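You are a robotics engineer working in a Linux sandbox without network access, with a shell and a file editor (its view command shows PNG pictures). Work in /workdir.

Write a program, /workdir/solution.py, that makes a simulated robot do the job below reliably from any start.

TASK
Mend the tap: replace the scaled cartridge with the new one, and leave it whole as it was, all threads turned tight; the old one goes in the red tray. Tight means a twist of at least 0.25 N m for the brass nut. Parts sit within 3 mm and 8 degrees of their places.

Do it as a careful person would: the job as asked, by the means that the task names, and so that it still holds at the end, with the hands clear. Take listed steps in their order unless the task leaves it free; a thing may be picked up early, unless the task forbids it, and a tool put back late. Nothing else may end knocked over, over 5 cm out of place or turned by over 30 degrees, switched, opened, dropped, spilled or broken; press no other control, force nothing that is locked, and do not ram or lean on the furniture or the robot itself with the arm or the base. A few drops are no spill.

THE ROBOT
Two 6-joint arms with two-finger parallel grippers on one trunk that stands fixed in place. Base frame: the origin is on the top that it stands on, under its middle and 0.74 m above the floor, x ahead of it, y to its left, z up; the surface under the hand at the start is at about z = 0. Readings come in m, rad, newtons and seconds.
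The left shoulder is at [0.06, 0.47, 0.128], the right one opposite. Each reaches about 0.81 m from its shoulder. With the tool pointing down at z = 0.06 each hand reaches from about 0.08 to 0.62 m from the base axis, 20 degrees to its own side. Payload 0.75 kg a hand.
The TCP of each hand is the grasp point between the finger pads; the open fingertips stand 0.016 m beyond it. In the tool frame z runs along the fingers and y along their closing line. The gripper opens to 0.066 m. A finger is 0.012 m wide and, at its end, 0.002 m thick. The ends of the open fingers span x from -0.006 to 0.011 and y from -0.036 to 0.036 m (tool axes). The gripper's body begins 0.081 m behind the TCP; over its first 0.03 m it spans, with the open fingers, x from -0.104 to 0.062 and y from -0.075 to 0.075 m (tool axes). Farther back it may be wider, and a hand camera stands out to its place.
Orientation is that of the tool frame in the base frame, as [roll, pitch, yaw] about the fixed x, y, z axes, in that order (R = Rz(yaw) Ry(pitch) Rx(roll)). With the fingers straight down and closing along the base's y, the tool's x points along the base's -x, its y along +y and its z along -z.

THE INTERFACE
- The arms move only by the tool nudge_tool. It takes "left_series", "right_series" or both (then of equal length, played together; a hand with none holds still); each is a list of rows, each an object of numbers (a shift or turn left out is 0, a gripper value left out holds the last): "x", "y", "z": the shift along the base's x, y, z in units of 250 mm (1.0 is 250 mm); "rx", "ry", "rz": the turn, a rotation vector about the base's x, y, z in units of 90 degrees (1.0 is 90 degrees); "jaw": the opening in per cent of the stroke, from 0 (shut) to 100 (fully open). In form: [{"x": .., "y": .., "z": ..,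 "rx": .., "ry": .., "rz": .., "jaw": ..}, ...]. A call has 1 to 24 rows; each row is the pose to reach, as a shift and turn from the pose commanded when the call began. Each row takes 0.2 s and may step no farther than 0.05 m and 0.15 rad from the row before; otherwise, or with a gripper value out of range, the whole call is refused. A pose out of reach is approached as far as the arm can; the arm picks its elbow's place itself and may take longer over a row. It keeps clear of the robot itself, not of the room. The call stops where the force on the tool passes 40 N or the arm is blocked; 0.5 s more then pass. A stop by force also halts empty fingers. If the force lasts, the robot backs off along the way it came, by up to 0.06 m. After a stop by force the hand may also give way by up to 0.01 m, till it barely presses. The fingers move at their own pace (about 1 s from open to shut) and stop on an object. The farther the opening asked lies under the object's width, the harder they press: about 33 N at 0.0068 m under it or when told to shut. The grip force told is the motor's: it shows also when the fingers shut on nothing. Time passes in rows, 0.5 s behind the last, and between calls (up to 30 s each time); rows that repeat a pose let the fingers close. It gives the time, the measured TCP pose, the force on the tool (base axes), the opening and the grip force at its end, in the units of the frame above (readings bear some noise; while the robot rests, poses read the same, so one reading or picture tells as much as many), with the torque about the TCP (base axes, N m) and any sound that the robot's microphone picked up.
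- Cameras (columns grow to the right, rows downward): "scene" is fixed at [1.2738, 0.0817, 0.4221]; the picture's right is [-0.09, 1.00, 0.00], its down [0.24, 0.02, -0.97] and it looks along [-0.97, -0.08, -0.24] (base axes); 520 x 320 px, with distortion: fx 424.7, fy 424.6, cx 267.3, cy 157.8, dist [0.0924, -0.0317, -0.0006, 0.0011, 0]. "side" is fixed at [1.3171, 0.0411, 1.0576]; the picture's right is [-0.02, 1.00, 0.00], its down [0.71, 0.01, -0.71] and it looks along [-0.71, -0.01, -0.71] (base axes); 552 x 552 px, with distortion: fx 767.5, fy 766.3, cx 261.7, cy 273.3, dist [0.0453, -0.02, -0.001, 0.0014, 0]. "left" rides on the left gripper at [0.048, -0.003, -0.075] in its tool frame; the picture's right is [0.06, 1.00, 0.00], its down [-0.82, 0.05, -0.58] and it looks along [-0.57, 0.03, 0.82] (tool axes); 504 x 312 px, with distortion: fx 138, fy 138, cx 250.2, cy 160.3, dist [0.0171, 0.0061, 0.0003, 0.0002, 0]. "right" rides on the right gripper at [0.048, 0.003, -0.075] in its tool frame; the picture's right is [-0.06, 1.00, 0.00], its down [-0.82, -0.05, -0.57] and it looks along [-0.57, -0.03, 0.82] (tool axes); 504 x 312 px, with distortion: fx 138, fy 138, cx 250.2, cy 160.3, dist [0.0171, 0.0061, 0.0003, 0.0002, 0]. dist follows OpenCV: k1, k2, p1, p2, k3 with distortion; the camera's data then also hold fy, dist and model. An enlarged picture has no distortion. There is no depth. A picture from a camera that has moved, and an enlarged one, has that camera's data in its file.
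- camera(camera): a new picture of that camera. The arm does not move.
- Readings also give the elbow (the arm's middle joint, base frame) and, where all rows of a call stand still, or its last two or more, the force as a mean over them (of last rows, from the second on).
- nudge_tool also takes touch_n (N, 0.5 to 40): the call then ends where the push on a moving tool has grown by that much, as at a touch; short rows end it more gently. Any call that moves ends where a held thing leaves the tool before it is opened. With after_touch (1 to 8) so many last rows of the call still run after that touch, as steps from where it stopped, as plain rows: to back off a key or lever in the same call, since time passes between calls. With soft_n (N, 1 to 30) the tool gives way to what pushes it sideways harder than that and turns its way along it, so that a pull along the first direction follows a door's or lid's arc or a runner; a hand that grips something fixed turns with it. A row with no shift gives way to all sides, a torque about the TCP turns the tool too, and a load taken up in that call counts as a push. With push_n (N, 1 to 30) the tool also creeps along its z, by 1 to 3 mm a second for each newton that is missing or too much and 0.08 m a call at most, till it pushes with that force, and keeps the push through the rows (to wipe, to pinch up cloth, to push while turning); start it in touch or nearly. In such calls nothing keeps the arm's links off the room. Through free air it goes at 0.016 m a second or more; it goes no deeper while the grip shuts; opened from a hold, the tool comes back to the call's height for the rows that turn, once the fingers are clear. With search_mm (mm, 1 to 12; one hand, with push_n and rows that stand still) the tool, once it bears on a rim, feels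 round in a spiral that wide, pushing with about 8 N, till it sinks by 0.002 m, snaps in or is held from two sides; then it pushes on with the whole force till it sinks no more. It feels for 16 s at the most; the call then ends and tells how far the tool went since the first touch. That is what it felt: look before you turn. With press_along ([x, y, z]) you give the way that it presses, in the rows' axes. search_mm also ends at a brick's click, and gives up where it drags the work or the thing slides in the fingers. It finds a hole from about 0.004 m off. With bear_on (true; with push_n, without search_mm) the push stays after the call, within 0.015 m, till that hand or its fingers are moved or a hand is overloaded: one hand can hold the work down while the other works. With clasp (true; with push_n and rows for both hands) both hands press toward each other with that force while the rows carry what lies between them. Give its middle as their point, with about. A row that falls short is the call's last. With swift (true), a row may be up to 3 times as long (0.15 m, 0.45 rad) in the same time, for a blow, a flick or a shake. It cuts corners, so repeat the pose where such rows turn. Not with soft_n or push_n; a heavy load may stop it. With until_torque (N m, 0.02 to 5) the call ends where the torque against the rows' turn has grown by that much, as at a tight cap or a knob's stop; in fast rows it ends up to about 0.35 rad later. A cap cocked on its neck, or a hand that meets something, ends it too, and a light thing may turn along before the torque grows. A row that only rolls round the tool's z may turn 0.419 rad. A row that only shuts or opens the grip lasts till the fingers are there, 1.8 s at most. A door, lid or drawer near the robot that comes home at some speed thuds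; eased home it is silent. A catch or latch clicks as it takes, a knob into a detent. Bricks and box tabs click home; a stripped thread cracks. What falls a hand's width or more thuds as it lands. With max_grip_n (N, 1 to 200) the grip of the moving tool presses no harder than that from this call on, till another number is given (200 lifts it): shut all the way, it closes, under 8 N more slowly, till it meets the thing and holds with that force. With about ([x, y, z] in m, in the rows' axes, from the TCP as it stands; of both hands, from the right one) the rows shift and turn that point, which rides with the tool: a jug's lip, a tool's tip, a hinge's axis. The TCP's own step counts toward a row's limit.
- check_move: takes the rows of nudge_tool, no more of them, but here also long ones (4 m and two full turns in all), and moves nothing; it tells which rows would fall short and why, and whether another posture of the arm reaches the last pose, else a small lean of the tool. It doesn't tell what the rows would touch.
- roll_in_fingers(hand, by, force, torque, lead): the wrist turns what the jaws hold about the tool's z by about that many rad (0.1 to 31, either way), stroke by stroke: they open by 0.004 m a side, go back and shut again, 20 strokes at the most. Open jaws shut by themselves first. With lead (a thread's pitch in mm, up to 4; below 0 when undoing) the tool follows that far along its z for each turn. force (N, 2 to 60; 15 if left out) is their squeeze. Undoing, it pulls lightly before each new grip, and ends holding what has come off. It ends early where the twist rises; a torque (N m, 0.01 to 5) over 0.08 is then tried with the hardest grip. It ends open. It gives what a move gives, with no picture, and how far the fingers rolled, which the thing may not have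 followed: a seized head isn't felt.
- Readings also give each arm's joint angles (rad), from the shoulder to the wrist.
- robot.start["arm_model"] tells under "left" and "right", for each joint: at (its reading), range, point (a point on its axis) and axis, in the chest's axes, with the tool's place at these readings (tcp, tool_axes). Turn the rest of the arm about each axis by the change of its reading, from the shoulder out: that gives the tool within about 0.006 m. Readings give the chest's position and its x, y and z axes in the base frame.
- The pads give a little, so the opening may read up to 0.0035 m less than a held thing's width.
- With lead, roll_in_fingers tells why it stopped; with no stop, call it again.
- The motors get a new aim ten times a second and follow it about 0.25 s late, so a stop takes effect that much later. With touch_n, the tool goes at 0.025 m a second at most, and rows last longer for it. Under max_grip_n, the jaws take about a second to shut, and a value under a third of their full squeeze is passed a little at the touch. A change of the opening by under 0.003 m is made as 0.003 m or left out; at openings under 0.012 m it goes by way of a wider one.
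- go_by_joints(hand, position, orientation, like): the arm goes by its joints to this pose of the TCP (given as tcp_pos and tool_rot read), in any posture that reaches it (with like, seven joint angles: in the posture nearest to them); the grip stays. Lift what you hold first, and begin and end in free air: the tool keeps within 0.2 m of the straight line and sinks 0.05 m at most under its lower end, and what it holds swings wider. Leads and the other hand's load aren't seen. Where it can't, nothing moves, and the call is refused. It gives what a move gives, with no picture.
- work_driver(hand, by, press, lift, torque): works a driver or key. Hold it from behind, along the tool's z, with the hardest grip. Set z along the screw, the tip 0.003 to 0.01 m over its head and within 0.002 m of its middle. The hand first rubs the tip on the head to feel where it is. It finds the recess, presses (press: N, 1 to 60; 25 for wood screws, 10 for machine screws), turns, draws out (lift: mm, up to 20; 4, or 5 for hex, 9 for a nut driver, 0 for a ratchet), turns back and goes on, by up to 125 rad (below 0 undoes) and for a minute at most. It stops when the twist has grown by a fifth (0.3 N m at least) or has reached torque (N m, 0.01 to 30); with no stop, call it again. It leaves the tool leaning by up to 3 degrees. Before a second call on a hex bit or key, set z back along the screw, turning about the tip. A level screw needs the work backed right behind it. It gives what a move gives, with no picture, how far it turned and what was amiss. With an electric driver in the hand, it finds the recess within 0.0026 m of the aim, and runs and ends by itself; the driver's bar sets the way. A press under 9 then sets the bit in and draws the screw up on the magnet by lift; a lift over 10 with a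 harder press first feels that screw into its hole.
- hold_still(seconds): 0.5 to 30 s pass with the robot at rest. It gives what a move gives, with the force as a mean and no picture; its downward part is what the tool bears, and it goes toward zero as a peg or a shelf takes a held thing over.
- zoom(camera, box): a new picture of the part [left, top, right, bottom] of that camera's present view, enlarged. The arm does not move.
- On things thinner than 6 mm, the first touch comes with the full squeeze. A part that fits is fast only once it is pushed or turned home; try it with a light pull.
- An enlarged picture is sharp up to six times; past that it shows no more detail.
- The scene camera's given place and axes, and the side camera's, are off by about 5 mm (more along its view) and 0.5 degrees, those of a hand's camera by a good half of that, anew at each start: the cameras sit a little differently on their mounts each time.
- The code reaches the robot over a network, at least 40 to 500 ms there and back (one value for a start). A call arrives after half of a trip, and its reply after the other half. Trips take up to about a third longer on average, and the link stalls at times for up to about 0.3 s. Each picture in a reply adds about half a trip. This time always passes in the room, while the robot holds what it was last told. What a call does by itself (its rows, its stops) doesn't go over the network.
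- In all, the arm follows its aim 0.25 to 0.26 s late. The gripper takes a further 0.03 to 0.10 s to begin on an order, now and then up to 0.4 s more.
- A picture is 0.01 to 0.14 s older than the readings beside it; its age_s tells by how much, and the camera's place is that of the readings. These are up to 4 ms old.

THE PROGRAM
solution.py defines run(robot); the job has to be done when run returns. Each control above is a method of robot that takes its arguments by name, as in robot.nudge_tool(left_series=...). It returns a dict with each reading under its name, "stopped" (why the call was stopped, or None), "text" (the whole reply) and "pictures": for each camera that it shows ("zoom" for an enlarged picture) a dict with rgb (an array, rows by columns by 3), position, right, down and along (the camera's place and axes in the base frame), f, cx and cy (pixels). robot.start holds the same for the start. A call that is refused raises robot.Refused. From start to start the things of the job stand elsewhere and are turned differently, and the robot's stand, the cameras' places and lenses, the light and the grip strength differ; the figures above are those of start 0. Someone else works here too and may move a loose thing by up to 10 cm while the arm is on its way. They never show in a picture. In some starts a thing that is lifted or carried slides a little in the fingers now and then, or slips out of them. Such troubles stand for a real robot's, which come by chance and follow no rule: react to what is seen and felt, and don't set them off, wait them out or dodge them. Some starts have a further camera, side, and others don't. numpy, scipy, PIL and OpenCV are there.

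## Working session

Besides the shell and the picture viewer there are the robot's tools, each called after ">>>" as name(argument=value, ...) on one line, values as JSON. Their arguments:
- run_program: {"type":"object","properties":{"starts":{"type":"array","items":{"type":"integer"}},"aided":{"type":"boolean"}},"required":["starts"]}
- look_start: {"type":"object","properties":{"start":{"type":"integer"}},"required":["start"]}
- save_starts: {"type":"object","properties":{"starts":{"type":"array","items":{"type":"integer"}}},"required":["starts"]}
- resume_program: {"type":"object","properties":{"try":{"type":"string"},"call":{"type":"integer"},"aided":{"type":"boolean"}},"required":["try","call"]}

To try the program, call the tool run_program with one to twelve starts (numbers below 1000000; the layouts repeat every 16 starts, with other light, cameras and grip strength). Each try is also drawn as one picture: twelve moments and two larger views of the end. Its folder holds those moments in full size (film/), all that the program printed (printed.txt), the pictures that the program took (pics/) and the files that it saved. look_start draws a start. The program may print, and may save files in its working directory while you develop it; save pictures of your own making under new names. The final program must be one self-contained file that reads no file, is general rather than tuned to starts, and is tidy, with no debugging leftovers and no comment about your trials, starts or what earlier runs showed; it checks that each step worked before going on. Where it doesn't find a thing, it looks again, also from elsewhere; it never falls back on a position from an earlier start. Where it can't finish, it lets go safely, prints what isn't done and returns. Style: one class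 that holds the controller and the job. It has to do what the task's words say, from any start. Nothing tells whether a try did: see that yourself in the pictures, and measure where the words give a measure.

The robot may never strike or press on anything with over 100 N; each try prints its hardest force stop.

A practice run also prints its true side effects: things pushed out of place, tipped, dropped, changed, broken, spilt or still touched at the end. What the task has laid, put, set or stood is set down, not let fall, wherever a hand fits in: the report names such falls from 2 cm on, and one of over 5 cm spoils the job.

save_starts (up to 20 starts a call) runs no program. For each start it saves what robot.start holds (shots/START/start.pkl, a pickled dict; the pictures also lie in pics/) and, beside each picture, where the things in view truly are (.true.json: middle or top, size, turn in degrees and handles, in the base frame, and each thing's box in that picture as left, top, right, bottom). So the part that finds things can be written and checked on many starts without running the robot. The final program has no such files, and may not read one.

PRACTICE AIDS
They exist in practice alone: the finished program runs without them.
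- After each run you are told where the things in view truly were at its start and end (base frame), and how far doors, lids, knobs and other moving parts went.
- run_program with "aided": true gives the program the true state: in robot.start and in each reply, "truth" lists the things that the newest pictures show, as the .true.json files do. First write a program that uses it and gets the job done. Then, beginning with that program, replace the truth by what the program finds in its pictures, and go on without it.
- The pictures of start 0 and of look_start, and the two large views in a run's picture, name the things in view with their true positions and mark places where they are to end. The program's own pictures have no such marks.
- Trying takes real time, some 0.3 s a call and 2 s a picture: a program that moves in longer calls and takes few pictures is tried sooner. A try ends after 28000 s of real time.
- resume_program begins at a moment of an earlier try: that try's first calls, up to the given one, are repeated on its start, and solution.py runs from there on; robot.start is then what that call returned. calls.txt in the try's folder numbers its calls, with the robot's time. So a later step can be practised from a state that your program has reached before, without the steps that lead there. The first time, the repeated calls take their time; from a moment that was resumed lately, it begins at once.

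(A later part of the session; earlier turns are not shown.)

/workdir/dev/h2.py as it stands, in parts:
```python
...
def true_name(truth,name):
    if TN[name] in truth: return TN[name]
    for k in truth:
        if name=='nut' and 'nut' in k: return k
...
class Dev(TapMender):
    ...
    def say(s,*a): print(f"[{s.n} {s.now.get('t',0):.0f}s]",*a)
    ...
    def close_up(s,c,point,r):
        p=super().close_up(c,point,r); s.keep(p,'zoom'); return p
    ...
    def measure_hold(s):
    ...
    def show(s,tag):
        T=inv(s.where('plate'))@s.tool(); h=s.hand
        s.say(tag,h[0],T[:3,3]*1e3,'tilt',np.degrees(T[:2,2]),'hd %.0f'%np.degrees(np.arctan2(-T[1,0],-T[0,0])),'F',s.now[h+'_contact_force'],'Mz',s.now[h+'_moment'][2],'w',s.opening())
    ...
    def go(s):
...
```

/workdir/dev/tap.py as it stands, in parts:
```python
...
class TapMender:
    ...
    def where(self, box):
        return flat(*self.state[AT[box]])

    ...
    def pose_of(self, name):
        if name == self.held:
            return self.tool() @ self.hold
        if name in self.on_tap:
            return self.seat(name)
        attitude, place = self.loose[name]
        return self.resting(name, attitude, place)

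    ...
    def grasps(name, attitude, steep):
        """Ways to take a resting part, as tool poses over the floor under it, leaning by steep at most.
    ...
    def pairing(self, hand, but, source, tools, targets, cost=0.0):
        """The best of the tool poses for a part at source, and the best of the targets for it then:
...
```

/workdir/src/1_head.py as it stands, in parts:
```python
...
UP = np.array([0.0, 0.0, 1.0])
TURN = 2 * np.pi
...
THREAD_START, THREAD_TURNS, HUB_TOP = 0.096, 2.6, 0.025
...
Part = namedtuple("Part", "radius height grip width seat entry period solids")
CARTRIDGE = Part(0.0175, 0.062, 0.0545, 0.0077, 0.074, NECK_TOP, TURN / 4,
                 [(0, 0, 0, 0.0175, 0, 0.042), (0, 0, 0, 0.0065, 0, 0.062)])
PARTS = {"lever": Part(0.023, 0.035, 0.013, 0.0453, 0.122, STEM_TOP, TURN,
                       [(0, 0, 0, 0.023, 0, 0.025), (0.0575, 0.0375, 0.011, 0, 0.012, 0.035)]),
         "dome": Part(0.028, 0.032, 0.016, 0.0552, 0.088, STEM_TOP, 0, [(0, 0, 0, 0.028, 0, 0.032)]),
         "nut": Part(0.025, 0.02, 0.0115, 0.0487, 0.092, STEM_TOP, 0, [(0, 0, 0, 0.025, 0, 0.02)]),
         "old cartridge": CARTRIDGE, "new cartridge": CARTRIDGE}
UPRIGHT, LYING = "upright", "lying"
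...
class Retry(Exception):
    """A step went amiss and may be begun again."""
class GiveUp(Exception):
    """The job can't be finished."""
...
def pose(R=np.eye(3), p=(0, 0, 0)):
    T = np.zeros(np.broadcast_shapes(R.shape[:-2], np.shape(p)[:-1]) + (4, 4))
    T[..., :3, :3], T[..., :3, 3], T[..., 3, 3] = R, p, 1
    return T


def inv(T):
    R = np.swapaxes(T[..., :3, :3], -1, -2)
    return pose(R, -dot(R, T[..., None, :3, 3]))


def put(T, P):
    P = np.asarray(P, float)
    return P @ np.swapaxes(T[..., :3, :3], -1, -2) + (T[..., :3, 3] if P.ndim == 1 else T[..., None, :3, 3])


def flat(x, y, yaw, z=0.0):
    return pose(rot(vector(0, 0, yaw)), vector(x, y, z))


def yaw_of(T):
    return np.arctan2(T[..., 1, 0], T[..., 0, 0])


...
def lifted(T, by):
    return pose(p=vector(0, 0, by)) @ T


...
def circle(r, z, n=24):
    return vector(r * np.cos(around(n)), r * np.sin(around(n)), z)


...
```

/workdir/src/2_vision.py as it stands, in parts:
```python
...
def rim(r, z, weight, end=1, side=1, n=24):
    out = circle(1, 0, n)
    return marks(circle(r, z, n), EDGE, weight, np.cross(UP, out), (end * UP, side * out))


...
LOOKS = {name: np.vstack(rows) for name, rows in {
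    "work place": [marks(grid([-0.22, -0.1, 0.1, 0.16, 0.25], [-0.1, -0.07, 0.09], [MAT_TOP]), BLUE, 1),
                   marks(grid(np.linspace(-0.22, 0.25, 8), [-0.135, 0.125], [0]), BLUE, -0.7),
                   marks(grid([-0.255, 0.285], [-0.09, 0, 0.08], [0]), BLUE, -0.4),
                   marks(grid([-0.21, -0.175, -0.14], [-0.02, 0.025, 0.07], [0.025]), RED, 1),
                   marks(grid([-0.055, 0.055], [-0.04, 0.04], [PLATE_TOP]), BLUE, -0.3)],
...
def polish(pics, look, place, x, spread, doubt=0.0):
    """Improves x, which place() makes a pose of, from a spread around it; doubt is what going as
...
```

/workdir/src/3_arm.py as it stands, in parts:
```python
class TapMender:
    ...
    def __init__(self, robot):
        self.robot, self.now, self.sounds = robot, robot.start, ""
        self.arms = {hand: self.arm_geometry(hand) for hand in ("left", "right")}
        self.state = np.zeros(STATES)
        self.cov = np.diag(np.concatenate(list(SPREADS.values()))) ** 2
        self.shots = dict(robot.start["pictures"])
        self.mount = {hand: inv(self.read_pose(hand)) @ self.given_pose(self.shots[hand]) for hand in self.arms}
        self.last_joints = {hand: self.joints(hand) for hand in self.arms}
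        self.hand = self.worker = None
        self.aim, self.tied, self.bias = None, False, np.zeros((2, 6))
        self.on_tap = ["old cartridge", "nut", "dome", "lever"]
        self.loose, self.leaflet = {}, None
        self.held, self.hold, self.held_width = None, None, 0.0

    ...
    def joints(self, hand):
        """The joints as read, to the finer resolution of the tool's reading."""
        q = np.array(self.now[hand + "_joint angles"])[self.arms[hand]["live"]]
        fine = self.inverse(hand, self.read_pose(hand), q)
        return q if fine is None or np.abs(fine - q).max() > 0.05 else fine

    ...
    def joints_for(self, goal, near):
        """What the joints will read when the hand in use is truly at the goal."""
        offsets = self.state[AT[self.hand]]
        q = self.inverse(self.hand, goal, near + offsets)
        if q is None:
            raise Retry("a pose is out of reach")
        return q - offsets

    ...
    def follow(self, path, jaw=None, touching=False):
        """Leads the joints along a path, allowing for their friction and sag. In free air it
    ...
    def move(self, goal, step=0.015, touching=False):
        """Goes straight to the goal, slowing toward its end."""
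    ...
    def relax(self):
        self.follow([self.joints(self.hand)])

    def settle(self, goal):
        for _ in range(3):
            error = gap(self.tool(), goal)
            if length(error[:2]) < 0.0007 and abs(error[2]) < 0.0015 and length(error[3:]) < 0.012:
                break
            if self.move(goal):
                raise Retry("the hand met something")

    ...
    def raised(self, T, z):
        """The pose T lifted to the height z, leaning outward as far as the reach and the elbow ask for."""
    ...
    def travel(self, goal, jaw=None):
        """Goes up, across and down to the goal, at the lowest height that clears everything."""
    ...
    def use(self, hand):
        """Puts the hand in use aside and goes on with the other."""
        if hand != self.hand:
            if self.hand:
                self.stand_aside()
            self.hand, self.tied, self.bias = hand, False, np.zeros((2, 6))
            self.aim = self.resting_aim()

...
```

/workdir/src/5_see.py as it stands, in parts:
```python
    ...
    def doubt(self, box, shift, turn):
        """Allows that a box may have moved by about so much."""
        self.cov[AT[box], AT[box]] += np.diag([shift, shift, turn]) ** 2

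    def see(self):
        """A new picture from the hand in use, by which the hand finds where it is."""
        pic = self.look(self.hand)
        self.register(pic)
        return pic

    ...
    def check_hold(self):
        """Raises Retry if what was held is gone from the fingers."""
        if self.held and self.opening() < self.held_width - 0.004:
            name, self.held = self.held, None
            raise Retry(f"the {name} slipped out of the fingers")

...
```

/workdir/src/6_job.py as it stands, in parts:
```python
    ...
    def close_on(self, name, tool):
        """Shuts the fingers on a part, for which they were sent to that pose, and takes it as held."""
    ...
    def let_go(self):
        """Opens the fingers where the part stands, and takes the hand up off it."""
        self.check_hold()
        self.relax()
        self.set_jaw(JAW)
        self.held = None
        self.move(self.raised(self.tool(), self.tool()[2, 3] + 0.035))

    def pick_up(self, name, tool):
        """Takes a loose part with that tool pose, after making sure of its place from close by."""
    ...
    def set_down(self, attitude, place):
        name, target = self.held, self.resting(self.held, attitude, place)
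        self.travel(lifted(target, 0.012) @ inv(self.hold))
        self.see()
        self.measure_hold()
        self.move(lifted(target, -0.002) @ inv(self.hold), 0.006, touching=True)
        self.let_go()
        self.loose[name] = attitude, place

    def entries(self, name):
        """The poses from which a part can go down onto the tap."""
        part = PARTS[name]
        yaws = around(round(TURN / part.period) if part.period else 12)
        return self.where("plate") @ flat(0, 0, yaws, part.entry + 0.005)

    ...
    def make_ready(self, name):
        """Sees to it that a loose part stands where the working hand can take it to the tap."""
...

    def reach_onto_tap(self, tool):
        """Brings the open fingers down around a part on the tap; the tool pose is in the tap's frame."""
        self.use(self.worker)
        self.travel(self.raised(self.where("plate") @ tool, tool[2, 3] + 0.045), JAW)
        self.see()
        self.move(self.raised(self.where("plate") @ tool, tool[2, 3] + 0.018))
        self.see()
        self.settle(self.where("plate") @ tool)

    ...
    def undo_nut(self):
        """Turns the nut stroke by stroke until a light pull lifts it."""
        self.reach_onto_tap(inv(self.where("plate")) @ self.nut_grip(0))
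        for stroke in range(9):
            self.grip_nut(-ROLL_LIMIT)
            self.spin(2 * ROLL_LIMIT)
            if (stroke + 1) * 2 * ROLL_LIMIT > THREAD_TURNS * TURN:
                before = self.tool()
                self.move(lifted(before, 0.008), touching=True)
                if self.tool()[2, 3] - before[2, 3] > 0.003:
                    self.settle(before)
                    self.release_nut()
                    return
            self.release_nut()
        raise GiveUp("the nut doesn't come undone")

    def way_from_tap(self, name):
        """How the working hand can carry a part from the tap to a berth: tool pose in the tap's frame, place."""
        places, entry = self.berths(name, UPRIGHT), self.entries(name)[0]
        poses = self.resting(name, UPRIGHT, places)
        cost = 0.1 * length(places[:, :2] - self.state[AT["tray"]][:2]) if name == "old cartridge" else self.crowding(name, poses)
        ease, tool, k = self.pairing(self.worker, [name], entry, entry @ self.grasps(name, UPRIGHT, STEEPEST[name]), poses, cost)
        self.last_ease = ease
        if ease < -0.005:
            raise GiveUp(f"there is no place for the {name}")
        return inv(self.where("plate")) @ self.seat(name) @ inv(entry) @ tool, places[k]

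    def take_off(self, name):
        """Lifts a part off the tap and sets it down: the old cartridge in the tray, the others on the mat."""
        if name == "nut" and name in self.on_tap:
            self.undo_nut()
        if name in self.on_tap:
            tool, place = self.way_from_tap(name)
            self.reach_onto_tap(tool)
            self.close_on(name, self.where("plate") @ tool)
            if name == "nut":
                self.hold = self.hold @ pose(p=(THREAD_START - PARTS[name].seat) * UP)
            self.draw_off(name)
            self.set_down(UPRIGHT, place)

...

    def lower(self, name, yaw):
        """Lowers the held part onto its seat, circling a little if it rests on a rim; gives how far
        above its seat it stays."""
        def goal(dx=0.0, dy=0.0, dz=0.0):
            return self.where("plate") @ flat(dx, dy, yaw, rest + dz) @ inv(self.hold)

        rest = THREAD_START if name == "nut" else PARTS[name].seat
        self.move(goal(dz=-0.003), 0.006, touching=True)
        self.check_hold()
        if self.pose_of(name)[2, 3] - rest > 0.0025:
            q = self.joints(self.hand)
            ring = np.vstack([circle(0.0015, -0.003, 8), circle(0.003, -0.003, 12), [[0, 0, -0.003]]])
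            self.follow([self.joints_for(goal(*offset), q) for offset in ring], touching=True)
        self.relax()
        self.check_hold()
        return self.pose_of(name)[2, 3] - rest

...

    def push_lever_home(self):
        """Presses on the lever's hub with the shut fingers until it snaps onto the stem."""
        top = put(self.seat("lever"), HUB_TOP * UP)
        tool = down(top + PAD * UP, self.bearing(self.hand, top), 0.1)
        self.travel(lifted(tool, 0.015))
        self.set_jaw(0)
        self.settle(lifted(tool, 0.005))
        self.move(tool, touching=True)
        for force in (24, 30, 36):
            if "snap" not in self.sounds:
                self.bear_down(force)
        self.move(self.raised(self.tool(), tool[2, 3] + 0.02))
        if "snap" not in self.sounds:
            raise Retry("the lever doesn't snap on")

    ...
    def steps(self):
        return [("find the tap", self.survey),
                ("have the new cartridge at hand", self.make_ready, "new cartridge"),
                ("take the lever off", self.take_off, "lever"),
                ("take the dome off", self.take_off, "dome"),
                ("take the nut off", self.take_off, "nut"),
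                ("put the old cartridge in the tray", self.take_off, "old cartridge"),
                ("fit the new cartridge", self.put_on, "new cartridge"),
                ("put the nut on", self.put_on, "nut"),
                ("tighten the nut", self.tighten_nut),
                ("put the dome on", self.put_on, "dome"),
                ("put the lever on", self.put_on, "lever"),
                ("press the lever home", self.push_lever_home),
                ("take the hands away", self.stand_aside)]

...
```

```bash
cd /workdir && cat dev/h2.py dev/cal.py dev/ov.py dev/c2.py dev/c3.py dev/s6.py build.sh solution.py
```

```text
import pickle, time, traceback, numpy as np, cv2
import tap
from tap import *
np.set_printoptions(precision=1,suppress=True,linewidth=170)
TN={'lever':'tap lever','dome':'cover dome','nut':'brass nut','old cartridge':'scaled cartridge','new cartridge':'new cartridge'}
def true_name(truth,name):
    if TN[name] in truth: return TN[name]
    for k in truth:
        if name=='nut' and 'nut' in k: return k
def true_pose(truth,name):
    k=true_name(truth,name)
    if k is None: return None
    t=truth[k]; yaw=np.radians(t['yaw'])
    c=np.array(t['centre'],float)
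    if t['tilt']>30: return None
    return flat(c[0],c[1],yaw,c[2])@pose(p=[-0.0365 if name=='lever' else 0,0,-PARTS[name].height/2])
def true_tap(truth):
    t=truth['tap body']; return flat(t['centre'][0],t['centre'][1],np.radians(t['yaw']))@pose(p=[-0.028,0,0])
KEEP=('robot','pics','snaps','log')
class Dev(TapMender):
    FIX=True; TRUST=False; SAVE=True
    def __init__(s,robot,load=None,n=None):
        s.pics=[]; s.snaps={}; s.log=[]
        if load:
            s.__dict__.update(pickle.loads(pickle.load(open(load,'rb'))[n])); s.robot=robot
            if 'right_tcp_pos' in robot.start: s.now=robot.start
            return
        s.n=0; s.step=0; s.truth={}; s.fresh=set(); s.tag=''
        super().__init__(robot); s.aided=bool(robot.start.get('truth')); s.take(robot.start)
    def take(s,r):
        if r.get('truth') is None: return
        s.fresh=set()
        for t in r['truth']:
            if 'centre' in t: s.truth[t['name']]=t; s.fresh.add(t['name'])
    def say(s,*a): print(f"[{s.n} {s.now.get('t',0):.0f}s]",*a)
    def call(s,name,**a):
        try: r=super().call(name,**a)
        finally: s.n+=1
        if r.get('stopped'): s.say('STOP',name,r['stopped'][:90])
        odd=[l for l in r['text'].split('\n') if l and not l.startswith(('left_','right_','chest','t:','stops so','stopped','right joints','left joints'))]
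        if odd and name not in('camera','zoom'): s.say('TEXT',name,[o[:140] for o in odd])
        s.take(r)
        if s.hand and 'right_tcp_pos' in r:
            s.log.append((s.n,name,r['t'],s.hand,s.tool(),s.opening(),r[s.hand+'_contact_force'],r[s.hand+'_moment'],s.tag))
        return r
    def keep(s,p,kind):
        if s.SAVE:
            s.pics.append(dict(pic=p,kind=kind,n=s.n,tag=s.tag,truth={k:s.truth[k] for k in s.truth},fresh=set(s.fresh),state=s.state.copy(),held=s.held,hold=s.hold,on_tap=list(s.on_tap),loose=dict(s.loose)))
            if len(s.pics)>3: s.pack(s.pics[-4])
    def pack(s,e):
        p=e['pic']
        if 'png' not in p: e['pic']={k:v for k,v in p.items() if k not in('rgb','layers','mask')}; e['pic']['png']=cv2.imencode('.jpg',p['rgb'].astype(np.uint8),[1,97,cv2.IMWRITE_JPEG_SAMPLING_FACTOR,cv2.IMWRITE_JPEG_SAMPLING_FACTOR_444])[1]
    def look(s,c):
        p=super().look(c); s.keep(p,'wide'); return p
    def close_up(s,c,point,r):
        p=super().close_up(c,point,r); s.keep(p,'zoom'); return p
    def find_work_place(s,pics):
        ok=super().find_work_place(pics)
        if s.aided and s.FIX:
            t=s.truth['cover dome']; true=np.r_[t['centre'][:2],np.radians(s.truth['tap body']['yaw'])]
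            i=AT['plate']; e=true-s.state[i]; e[2]=(e[2]+np.pi)%TURN-np.pi
            K=s.cov[:,i]@np.linalg.inv(s.cov[i,i]+np.diag([.0003,.0003,.001])**2); s.state=s.state+K@e; s.cov=s.cov-K@s.cov[i,:]
        return ok
    def find_leaflet(s,pics):
        super().find_leaflet(pics)
        if s.aided and 'tap leaflet' in s.truth:
            l=s.truth['tap leaflet']; L=flat(*l['centre'][:2],np.radians(l['yaw']))@pose(p=[0,-.0965,0]); D=inv(L)@s.frame_inv()@s.leaflet
            s.say('leaflet err',D[:2,3]*1e3,'%.1f'%np.degrees(yaw_of(D)))
    def frame_inv(s): return inv(s.frame())
    def bear_down(s,f):
        r=super().bear_down(f); s.show(f'bore {f}'); return r
    def register(s,pic,reaches=(10,5,3)):
        before=s.tool() if s.hand==pic['camera'] else None; pl=s.where('plate')
        a=super().register(pic,reaches)
        if before is not None:
            d=gap(inv(pl)@before,inv(s.where('plate'))@s.tool())
            bad=sum(v[0] for v in a.values())<.6*sum(v[1] for v in a.values())
            if length(d[:3])>.0025 or sum(v[0] for v in a.values())<.4*sum(v[1] for v in a.values()): s.say('reg','BAD' if bad else '',d[:3]*1e3,list(a.values()))
        return a
    def frame(s):
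        return s.where('plate')@inv(true_tap(s.truth)) if not s.FIX and 'tap body' in s.truth else np.eye(4)
    def examine(s,name,camera,xy,radius):
        s.tag='examine '+name; t=time.time()
        score,att,place=super().examine(name,camera,xy,radius); msg=''
        k=true_name(s.truth,name) if s.aided else None
        if k:
            T=true_pose(s.truth,name); tr=s.truth[k]
            if T is not None:
                T=s.frame()@T; per=PARTS[name].period or 1e-9
                e=np.r_[(place[:2]-T[:2,3])*1e3,np.degrees((place[2]-yaw_of(T)+per/2)%per-per/2)]; msg=f'err {e}'
                near=length(T[:2,3]-xy)<radius*1.4
                if not near: msg+=' (elsewhere)'+(' FALSE' if score>SURE else '')
                elif length(e[:2])>2.5 or abs(e[2])>8 or score<SURE or att!=UPRIGHT: msg+=' WRONG'
                if s.TRUST and 'WRONG' in msg: score,att,place=1,UPRIGHT,np.r_[T[:2,3],yaw_of(T)]
                if s.TRUST and 'FALSE' in msg: score=0
            else: msg=f"true centre err {(put(s.resting(name,att,place),[0,0,PARTS[name].height/2])-put(s.frame(),tr['centre']))*1e3} tilt {tr['tilt']} yaw {tr['yaw']}"
        s.say(f'examine {name} {score:.2f} {att} at',put(inv(s.where('plate')),np.r_[place[:2],0])[:2]*1e3,'%.0f'%np.degrees((place[2]-s.state[AT['plate']][2]+np.pi)%TURN-np.pi),msg)
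        return score,att,place
    def measure_hold(s):
        s.tag='hold '+str(s.held); before=s.hold; r=super().measure_hold(); name=s.held; msg=''
        d=gap(before,s.hold)
        if s.aided and true_name(s.truth,name):
            tr=s.truth[true_name(s.truth,name)]; mid=[0.0365 if name=='lever' else 0,0,PARTS[name].height/2]
            true=put(inv(s.tool()),put(s.frame(),tr['centre']))
            e0,e1=[(put(h,mid)-true)*1e3 for h in(before,s.hold)]
            msg=f"err before {e0} after {e1} tilt {tr['tilt']} est {np.degrees(np.arccos(s.pose_of(name)[2,2])):.0f}"
            if s.TRUST and length(e1)>length(e0)+1: s.hold=before; msg+=' WORSE'
        s.say(f"hold {name} {getattr(s,'last',0):.2f} d",d[[0,2]]*1e3,'%.1f'%np.degrees(d[4]),msg)
        return r
    def show(s,tag):
        T=inv(s.where('plate'))@s.tool(); h=s.hand
        s.say(tag,h[0],T[:3,3]*1e3,'tilt',np.degrees(T[:2,2]),'hd %.0f'%np.degrees(np.arctan2(-T[1,0],-T[0,0])),'F',s.now[h+'_contact_force'],'Mz',s.now[h+'_moment'][2],'w',s.opening())
    def close_on(s,name,tool):
        try: return super().close_on(name,tool)
        finally: s.show('closed on '+name)
    def lower(s,name,yaw):
        r=super().lower(name,yaw); s.show(f'lowered {name} high {r*1e3:.1f}'); return r
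    def spin(s,angle,step=0.4,**how):
        r0=s.roll(); r=super().spin(angle,step,**how)
        if s.opening()<0.055: s.show(f'spin {s.roll()-r0:.2f}')
        return r
    def let_go(s):
        s.show('let go '+str(s.held)); return super().let_go()
    def steps(s): return super().steps()[s.step:]
    def attempt(s,step,*args):
        s.snaps[s.n]=pickle.dumps({k:v for k,v in s.__dict__.items() if k not in KEEP})
        s.say('=====',step.__name__,*args); s.tag=step.__name__
        r=super().attempt(step,*args); s.step+=1
        if s.aided and 'tap body' in s.truth:
            e=gap(true_tap(s.truth),s.where('plate')); s.say('   plate err',e[:2]*1e3,'%.1f'%np.degrees(e[5]),'yaw',s.truth['tap body']['yaw'])
        return r
    def go(s):
        import sys,io
        real=sys.stdout; sys.stdout=buf=io.StringIO()
        try: s.mend()
        except Exception: traceback.print_exc(file=sys.stdout)
        finally:
            sys.stdout=real; text=buf.getvalue(); open('full.txt','w').write(text)
            print('\n'.join(l[:170] for l in text.split('\n') if l and (l[0]!='[' or any(k in l for k in('WRONG','FALSE','TEXT','leaflet')) and 'heard: pop' not in l or 'STOP' in l and 'torque grew' not in l)))
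            for e in s.pics: s.pack(e)
            pickle.dump(s.snaps,open('snaps.pkl','wb')); pickle.dump(s.pics,open('data.pkl','wb')); pickle.dump(s.log,open('log.pkl','wb'))
            s.say('end; cpu %.0f s'%time.process_time())
_polish=tap.polish
def polish_logged(*a,**k):
    r=_polish(*a,**k); Dev.last=r[0]; return r
tap.polish=polish_logged
def unpack(e):
    p=dict(e['pic']); p['rgb']=cv2.imdecode(p['png'],1).astype(np.float32); p['mask']=TapMender.hidden(p,[]); return p
from ov import *
import os
def dataset(runs,name,held=None):
    out=[]
    for r in runs:
        for e in pickle.load(open(r+'/data.pkl','rb')):
            if e['kind']!='zoom' or not e['tag'].endswith(name) or not e['truth']: continue
            k=true_name(e['truth'],name)
            if k is None or k not in e['fresh']: continue
            h=e['held']==name
            if held is not None and h!=held: continue
            e['run']=os.path.basename(r); e['true']=e['truth'][k]
            e['frame']=flat(*e['state'][AT['plate']])@inv(true_tap(e['truth'])); e['frame']=flat(0,0,0)@pose(p=put(e['frame'],e['truth']['tap body']['centre'])-e['truth']['tap body']['centre'])
            T=true_pose(e['truth'],name); e['T']=None if T is None else e['frame']@T
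            out.append(e)
    return out
RUNS=sorted(glob.glob('/workdir/runs/02[5-9]_*')+glob.glob('/workdir/runs/0[3-9]*_*')); RUNS=[r for r in RUNS if os.path.exists(r+'/data.pkl')]
def fit(e,name,look,p):
    T=e['T']
    if e['held']==name:
        T=p['tool']@e['hold']; mid=[0.0365 if name=='lever' else 0,0,PARTS[name].height/2]
        yaw=yaw_of(T); T=flat(0,0,yaw); T[:3,3]=put(e['frame'],e['true']['centre'])-put(T,mid)
        sp=[.001,.001,.001,.02,.02,.02]
    else: sp=[.0015,.0015,.0005,.003,.003,.04]
    c=pose(p=[0,0,PARTS[name].height*.7]); place=lambda x:nudged(T@c,x)@inv(c)
    s,x=polish([p],look,place,np.zeros(6),np.array(sp),0.004)
    return s,place(x[None])[0],x
def radon(p,T,rs,zs):
    n=48; out=circle(1,0,n); al=np.cross(UP,out); maps=layers(p,0)
    g=grid(rs,zs); P=out[None]*g[:,0,None,None]+UP*g[:,1,None,None]
    uv=project(p,put(T,P.reshape(-1,3))).reshape(len(g),n,2); uv2=project(p,put(T,(P+1e-4*al).reshape(-1,3))).reshape(len(g),n,2)
    dx,dy=np.moveaxis(unit(uv2-uv),-1,0); m=sample(maps[...,:2].copy(),uv); ok=inside(p,uv)&(sample(p['mask'],uv,cv2.INTER_NEAREST)==0)
    v=(m[...,0]*(dx*dx-dy*dy)+m[...,1]*2*dx*dy)*ok
    near=out@put(inv(T),p['T'][:3,3])>0.015
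    return np.array([[v[:,k].sum(1),ok[:,k].sum(1)] for k in(near,~near)]).reshape(2,2,len(rs),len(zs))
def one(name):
    D=[e for e in dataset(RUNS,name) if e['true']['tilt']<=2]; part=PARTS[name]
    rs=np.arange(.003,part.radius+.003,.00025); zs=np.arange(-.002,part.height+.003,.00025); acc=0; X=[]
    for e in D:
        p=unpack(e); s,T,x=fit(e,name,LOOKS[name],p)
        if s>.35: acc=acc+radon(p,T,rs,zs); X.append(np.r_[s*100,x*1e3])
    print(name,len(D),len(X),np.mean(X,0),np.std(X,0)); ims=[]
    for i,(v,w) in enumerate((acc[0],acc[1])):
        m=(v/np.maximum(w,1)).T[::-1]; im=cv2.applyColorMap((m.clip(0,.8)/.8*255).astype(np.uint8),cv2.COLORMAP_INFERNO)[:,:,::-1]
        im=np.ascontiguousarray(np.pad(cv2.resize(im,None,fx=3,fy=3,interpolation=cv2.INTER_NEAREST),((0,20),(25,0),(0,0))))
        for r in range(4,int(rs[-1]*1e3),2):
            x=25+int((r/1e3-rs[0])/.00025*3+1); cv2.putText(im,str(r),(x-7,im.shape[0]-5),0,.35,(255,255,255)); im[:-20:6,x]=(0,200,255)
        for z in range(0,int(zs[-1]*1e3),2):
            y=int((zs[-1]-z/1e3)/.00025*3+1); cv2.putText(im,str(z),(2,y+4),0,.35,(255,255,255)); im[y,25::6]=(0,200,255)
        ims.append(label(im,name[:8]+' '+('near','far')[i]))
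    return np.hstack(ims)
if __name__=='__main__':
    from multiprocessing import Pool
    ims=Pool(2).map(one,sys.argv[1:]); H=max(i.shape[0] for i in ims)
    cv2.imwrite('/workdir/v/a.png',np.hstack([np.pad(i,((H-i.shape[0],0),(0,0),(0,0))) for i in ims])[:,:,::-1])
import sys,glob,pickle; sys.path.insert(0,'/workdir/dev')
from h2 import *
def overlay(pic,look,T,scale=1):
    im=cv2.resize(pic['rgb'].astype(np.uint8),None,fx=scale,fy=scale,interpolation=cv2.INTER_CUBIC)
    view=look[:,:3]-put(inv(T),pic['T'][:3,3]); f=(dot(view,look[:,6:9])<0)|(dot(view,look[:,9:12])<0)
    P=look[:,:3]+look[:,12:13]*unit(np.cross(look[:,3:6],view)); uv=(project(pic,put(T,P))+.5)*scale-.5
    for (u,v),k,l in zip(uv,f,look[:,13]):
        if k: cv2.circle(im,(int(u*16),int(v*16)),20,(0,255,0) if l==0 else (255,0,255),-1,cv2.LINE_AA,4)
    return im
def montage(ims,cols,W,out='/workdir/v/a.png'):
    ims=[cv2.resize(i,(W,int(i.shape[0]*W/i.shape[1])),interpolation=cv2.INTER_AREA) for i in ims]; rows=[]
    for k in range(0,len(ims),cols):
        r=ims[k:k+cols]; H=max(i.shape[0] for i in r); r=np.hstack([np.pad(i,((0,H-i.shape[0]),(0,0),(0,0))) for i in r]); rows.append(np.pad(r,((0,0),(0,W*cols-r.shape[1]),(0,0))))
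    cv2.imwrite(out,np.vstack(rows)[:,:,::-1])
def label(im,t):
    im=np.ascontiguousarray(im); cv2.putText(im,t,(3,16),0,.55,(0,0,0),3); cv2.putText(im,t,(3,16),0,.55,(255,255,0),1); return im
from ov import *
def edges_im(e,scale=2,reach=3):
    p=unpack(e); st=e['state']; im=cv2.resize(p['rgb'].astype(np.uint8),None,fx=scale,fy=scale,interpolation=cv2.INTER_CUBIC); txt=''
    for box in BOXES:
        T=flat(*st[AT[box]]); E=box_edges(box,put(inv(T),p['T'][:3,3])); P=limb(E,T,p['T'][:3,3])[0]
        for u,v in (project(p,P)+.5)*scale-.5:
            if abs(u)<3000 and abs(v)<3000: cv2.circle(im,(int(u*16),int(v*16)),12,(255,0,255),-1,cv2.LINE_AA,4)
        E,at,n,cnt=find_edges(p,box,T,reach,cv2.dilate(p['mask'],np.ones((5,5)))); txt+=f' {len(E)}/{cnt}'
        for u,v in (at+.5)*scale-.5: cv2.circle(im,(int(u*16),int(v*16)),16,(0,255,0),-1,cv2.LINE_AA,4)
    return label(im,f"{e['n']}"+txt)
if __name__=='__main__':
    ims=[]
    for a in sys.argv[1:]:
        run,ns=a.split(':'); D=pickle.load(open(f'../runs/{run}/data.pkl','rb'))
        ims+=[edges_im(e) for e in D if e['kind']=='wide' and str(e['n']) in ns.split(',')]
    montage(ims,2,1000)
from ov import *
ims=[]
for a in sys.argv[1:]:
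    run,ns=a.split(':'); D=pickle.load(open(f'../runs/{run}/data.pkl','rb'))
    for e in D:
        if str(e['n']) in ns.split(','):
            p=unpack(e); im=overlay(p,LOOKS[e['held']],p['tool']@e['hold'],1) if e['held'] and e['kind']=='zoom' else p['rgb'].astype(np.uint8)
            ims.append(label(im,f"{e['n']} {e['held']} {e['tag']}"))
montage(ims,3,640)
from s1 import *
from ov import montage,label
def setup(n):
    b,tr=load(n); true=np.r_[tr['cover dome']['centre'][:2],np.radians(tr['tap body']['yaw'])]
    b.state[AT['plate']]=true; T=b.where('plate')
    b.state[AT['mat']]=np.r_[put(T,[.015,-.005,0])[:2],true[2]]; b.state[AT['tray']]=np.r_[put(T,[-.175,.025,0])[:2],true[2]]
    l=tr['tap leaflet']; b.leaflet=flat(*l['centre'][:2],np.radians(l['yaw']))@pose(p=[0,-.0965,0]); b.worker='right'
    c=tr['new cartridge']; 
    b.loose['new cartridge']=(UPRIGHT,np.r_[c['centre'][:2],np.radians(c['yaw'])]) if c['tilt']<45 else (LYING,np.r_[c['centre'][:2],np.radians({9:37,15:22}[n%16])])
    return b,T
LAY=(0,1,2,3,4,5,6,23,8,9,10,11,12,13,14,15)
if __name__=='__main__':
  ims=[]
  for n in LAY:
    b,T=setup(n); c=b.loose.pop('new cartridge'); b.on_tap.remove('lever'); im=np.full((260,520,3),60,np.uint8); px=lambda P:tuple(((put(inv(T),P)[:2]*[1,-1]+[.245,.13])*1e3).astype(int))
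    places=b.berths('dome',UPRIGHT)
    for lean,col in((.45,(200,60,60)),(.3,(230,150,0)),(.15,(230,230,0)),(0,(0,230,0))):
        tools=b.ground(places)@down(.016*UP,0,lean); e=b.ease('right',tools)
        for p in np.unique(places[e>0,:2].round(5),axis=0): cv2.circle(im,px(np.r_[p,0]),4,col,-1)
    cv2.circle(im,px(np.r_[c[1][:2],0]),17,(80,120,255),2); cv2.rectangle(im,(175,75),(315,185),(200,200,200)); cv2.rectangle(im,(10,25),(510,245),(100,100,255))
    ims.append(label(im,str(n)))
  montage(ims,4,480)
#!/bin/bash
cd /workdir/src && cat 1_head.py 2_vision.py 3_arm.py 4_plan.py 5_see.py 6_job.py > ../dev/tap.py && python3 -c "import sys; sys.path.insert(0,'/workdir/dev'); import tap" && wc -l ../dev/tap.py
import sys; sys.path.insert(0,'/workdir/dev')
from h2 import *
def run(robot):
    Dev.TRUST=True
    Dev(robot).go()
```

```bash
cd /workdir && python3 - <<'EOF'
import re
p='src/6_job.py'; s=open(p).read()
a=s.index('    def lower(self, name, yaw):'); b=s.index('    def push_lever_home(self):')
new='''    def over_tap(self, yaw, z, dx=0.0, dy=0.0):
        """The tool pose that puts the held part at that height over the tap's axis, so turned."""
        return self.where("plate") @ flat(dx, dy, yaw, z) @ inv(self.hold)

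    def lower(self, yaw):
        """Lowers the held part toward its seat a little at a time, circling where it rests on a rim.
        Gives how far above its seat it stays."""
        def height():
            self.check_hold()
            return self.pose_of(self.held)[2, 3]

        rest = THREAD_START if self.held == "nut" else PARTS[self.held].seat
        ring = np.vstack([circle(0.0015, 0, 8), circle(0.003, 0, 12), [[0, 0, 0]]])[:, :2]
        for z in np.linspace(height(), rest - 0.003, int((height() - rest) / 0.007) + 3)[1:]:
            self.move(self.over_tap(yaw, z), 0.006, touching=True)
            if height() - max(z, rest) > 0.0025:
                q = self.joints(self.hand)
                self.follow([self.joints_for(self.over_tap(yaw, z, *offset), q) for offset in ring], touching=True)
                if height() - max(z, rest) > 0.0025:
                    break
        self.relax()
        return height() - rest

    def put_on(self, name):
        """Carries a loose part to the tap and sets it on its seat."""
        _, tool, k = self.make_ready(name)
        self.sounds = ""
        self.use(self.worker)
        self.pick_up(name, tool)
        yaw, entry = yaw_of(inv(self.where("plate")) @ self.entries(name)[k]), PARTS[name].entry + 0.005
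        self.travel(self.over_tap(yaw, entry))
        for _ in range(3):
            for _ in range(2):
                self.see()
                self.measure_hold()
                self.settle(self.over_tap(yaw, entry))
            if self.lower(yaw) < (0.008 if name == "new cartridge" else 0.003):
                break
            self.move(self.over_tap(yaw, entry))
        else:
            raise Retry(f"the {name} doesn't go onto its seat")
        self.let_go()
        self.on_tap.append(name)
        self.doubt("plate", 0.001, 0.01)

    def find_key(self, name):
        """The cartridge's feet straddle a rib only one way round. As long as it stands higher than
        the old one did, it is lifted a little and set in again a quarter turn on."""
        for _ in range(4):
            if self.height_seen(name) - self.heights["old cartridge"] < 0.002:
                return
            seat, turns = self.seat(name), np.array([-1, 1]) * TURN / 4
            _, tool, k = self.pairing(self.hand, [name], seat, seat @ self.grasps(name, UPRIGHT, 0), seat @ flat(0, 0, turns))
            tool = lifted(inv(self.where("plate")) @ tool, 0.004)
            self.reach_onto_tap(name, tool)
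            self.close_on(name, self.where("plate") @ tool)
            self.hold = lifted(np.eye(4), 0) @ self.hold @ pose(p=0.004 * UP)
            for yaw in (0, turns[k]):
                self.move(self.over_tap(yaw, PARTS[name].seat + 0.01), touching=True)
            self.lower(turns[k])
            self.let_go()
        raise GiveUp(f"the {name} doesn't sink onto its seat")

'''
s=s[:a]+new+s[b:]
s=s.replace('''    def reach_onto_tap(self, tool):''','''    def reach_onto_tap(self, name, tool):''')
s=s.replace('''        self.see()
        self.move(self.raised(self.where("plate") @ tool, tool[2, 3] + 0.018))''','''        self.see()
        if name not in self.heights:
            self.heights[name] = self.height_seen(name)
        self.move(self.raised(self.where("plate") @ tool, tool[2, 3] + 0.018))''')
s=s.replace('self.reach_onto_tap(inv(','self.reach_onto_tap("nut", inv(').replace('self.reach_onto_tap(tool)','self.reach_onto_tap(name, tool)')
s=s.replace('''        self.last_ease = ease
''','')
s=s.replace('''                ("put the nut on",''','''                ("turn it to its key", self.find_key, "new cartridge"),
                ("put the nut on",''')
s=s.replace("self.hold = lifted(np.eye(4), 0) @ self.hold @","self.hold = self.hold @")
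open(p,'w').write(s)
p='src/5_see.py'; s=open(p).read()
s+='''
    def height_seen(self, name):
        """The height of a part on the tap, as the scene camera sees it."""
        seat = self.seat(name)
        pic = self.close_up("scene", put(seat, PARTS[name].height / 2 * UP), 0.04)
        return polish([pic], LOOKS[name], lambda x: pose(p=x) @ seat, np.zeros(3), [0.002, 0.002, 0.003], 0.003)[1][2]
'''
open(p,'w').write(s)
p='src/3_arm.py'; s=open(p).read()
s=s.replace("self.loose, self.leaflet = {}, None","self.loose, self.heights, self.leaflet = {}, {}, None")
open(p,'w').write(s)
p='src/1_head.py'; s=open(p).read()
s=s.replace("0.062, 0.0545, 0.0077","0.062, 0.0535, 0.0077")
open(p,'w').write(s)
p='dev/h2.py'; s=open(p).read()
s=s.replace('''    def lower(s,name,yaw):
        r=super().lower(name,yaw); s.show(f'lowered {name} high {r*1e3:.1f}'); return r
''','''    def lower(s,yaw):
        n=s.n; r=super().lower(yaw); s.show(f'lowered {s.held} high {r*1e3:.1f} calls {s.n-n}'); return r
    def height_seen(s,name):
        s.tag='seat '+name; r=super().height_seen(name); msg=''
        if s.EXTRA:
            for c in [c for c in s.shots if c in('side',s.hand)]: s.close_up(c,put(s.seat(name),PARTS[name].height/2*UP),0.04)
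        k=true_name(s.truth,name) if s.aided else None
        if k:
            t=s.truth[k]['centre'][2]-PARTS[name].height/2-PARTS[name].seat; msg=f"true {t*1e3:.1f} tilt {s.truth[k]['tilt']} yaw {s.truth[k]['yaw']-s.truth['tap body']['yaw']}"
        s.say(f'height {name} {r*1e3:.1f} score {s.last:.2f}',msg)
        return t if k and s.TRUST else r
''')
s=s.replace("FIX=True; TRUST=False; SAVE=True","FIX=True; TRUST=False; SAVE=True; EXTRA=False")
s=s.replace('''s.step+=1
''','''s.step+=1
        if s.EXTRA and (step.__name__ in('tighten_nut','push_lever_home') or step.__name__=='put_on' and args[0]!='new cartridge'): s.height_seen(s.on_tap[-1])
''')
open(p,'w').write(s)
EOF
./build.sh; cat > solution.py <<'EOF'
import sys; sys.path.insert(0,'/workdir/dev')
from h2 import *
def run(robot):
    Dev.TRUST=True; Dev.EXTRA=True; Dev.FIX=False
    Dev(robot).go()
EOF
```

```text
1487 ../dev/tap.py
```

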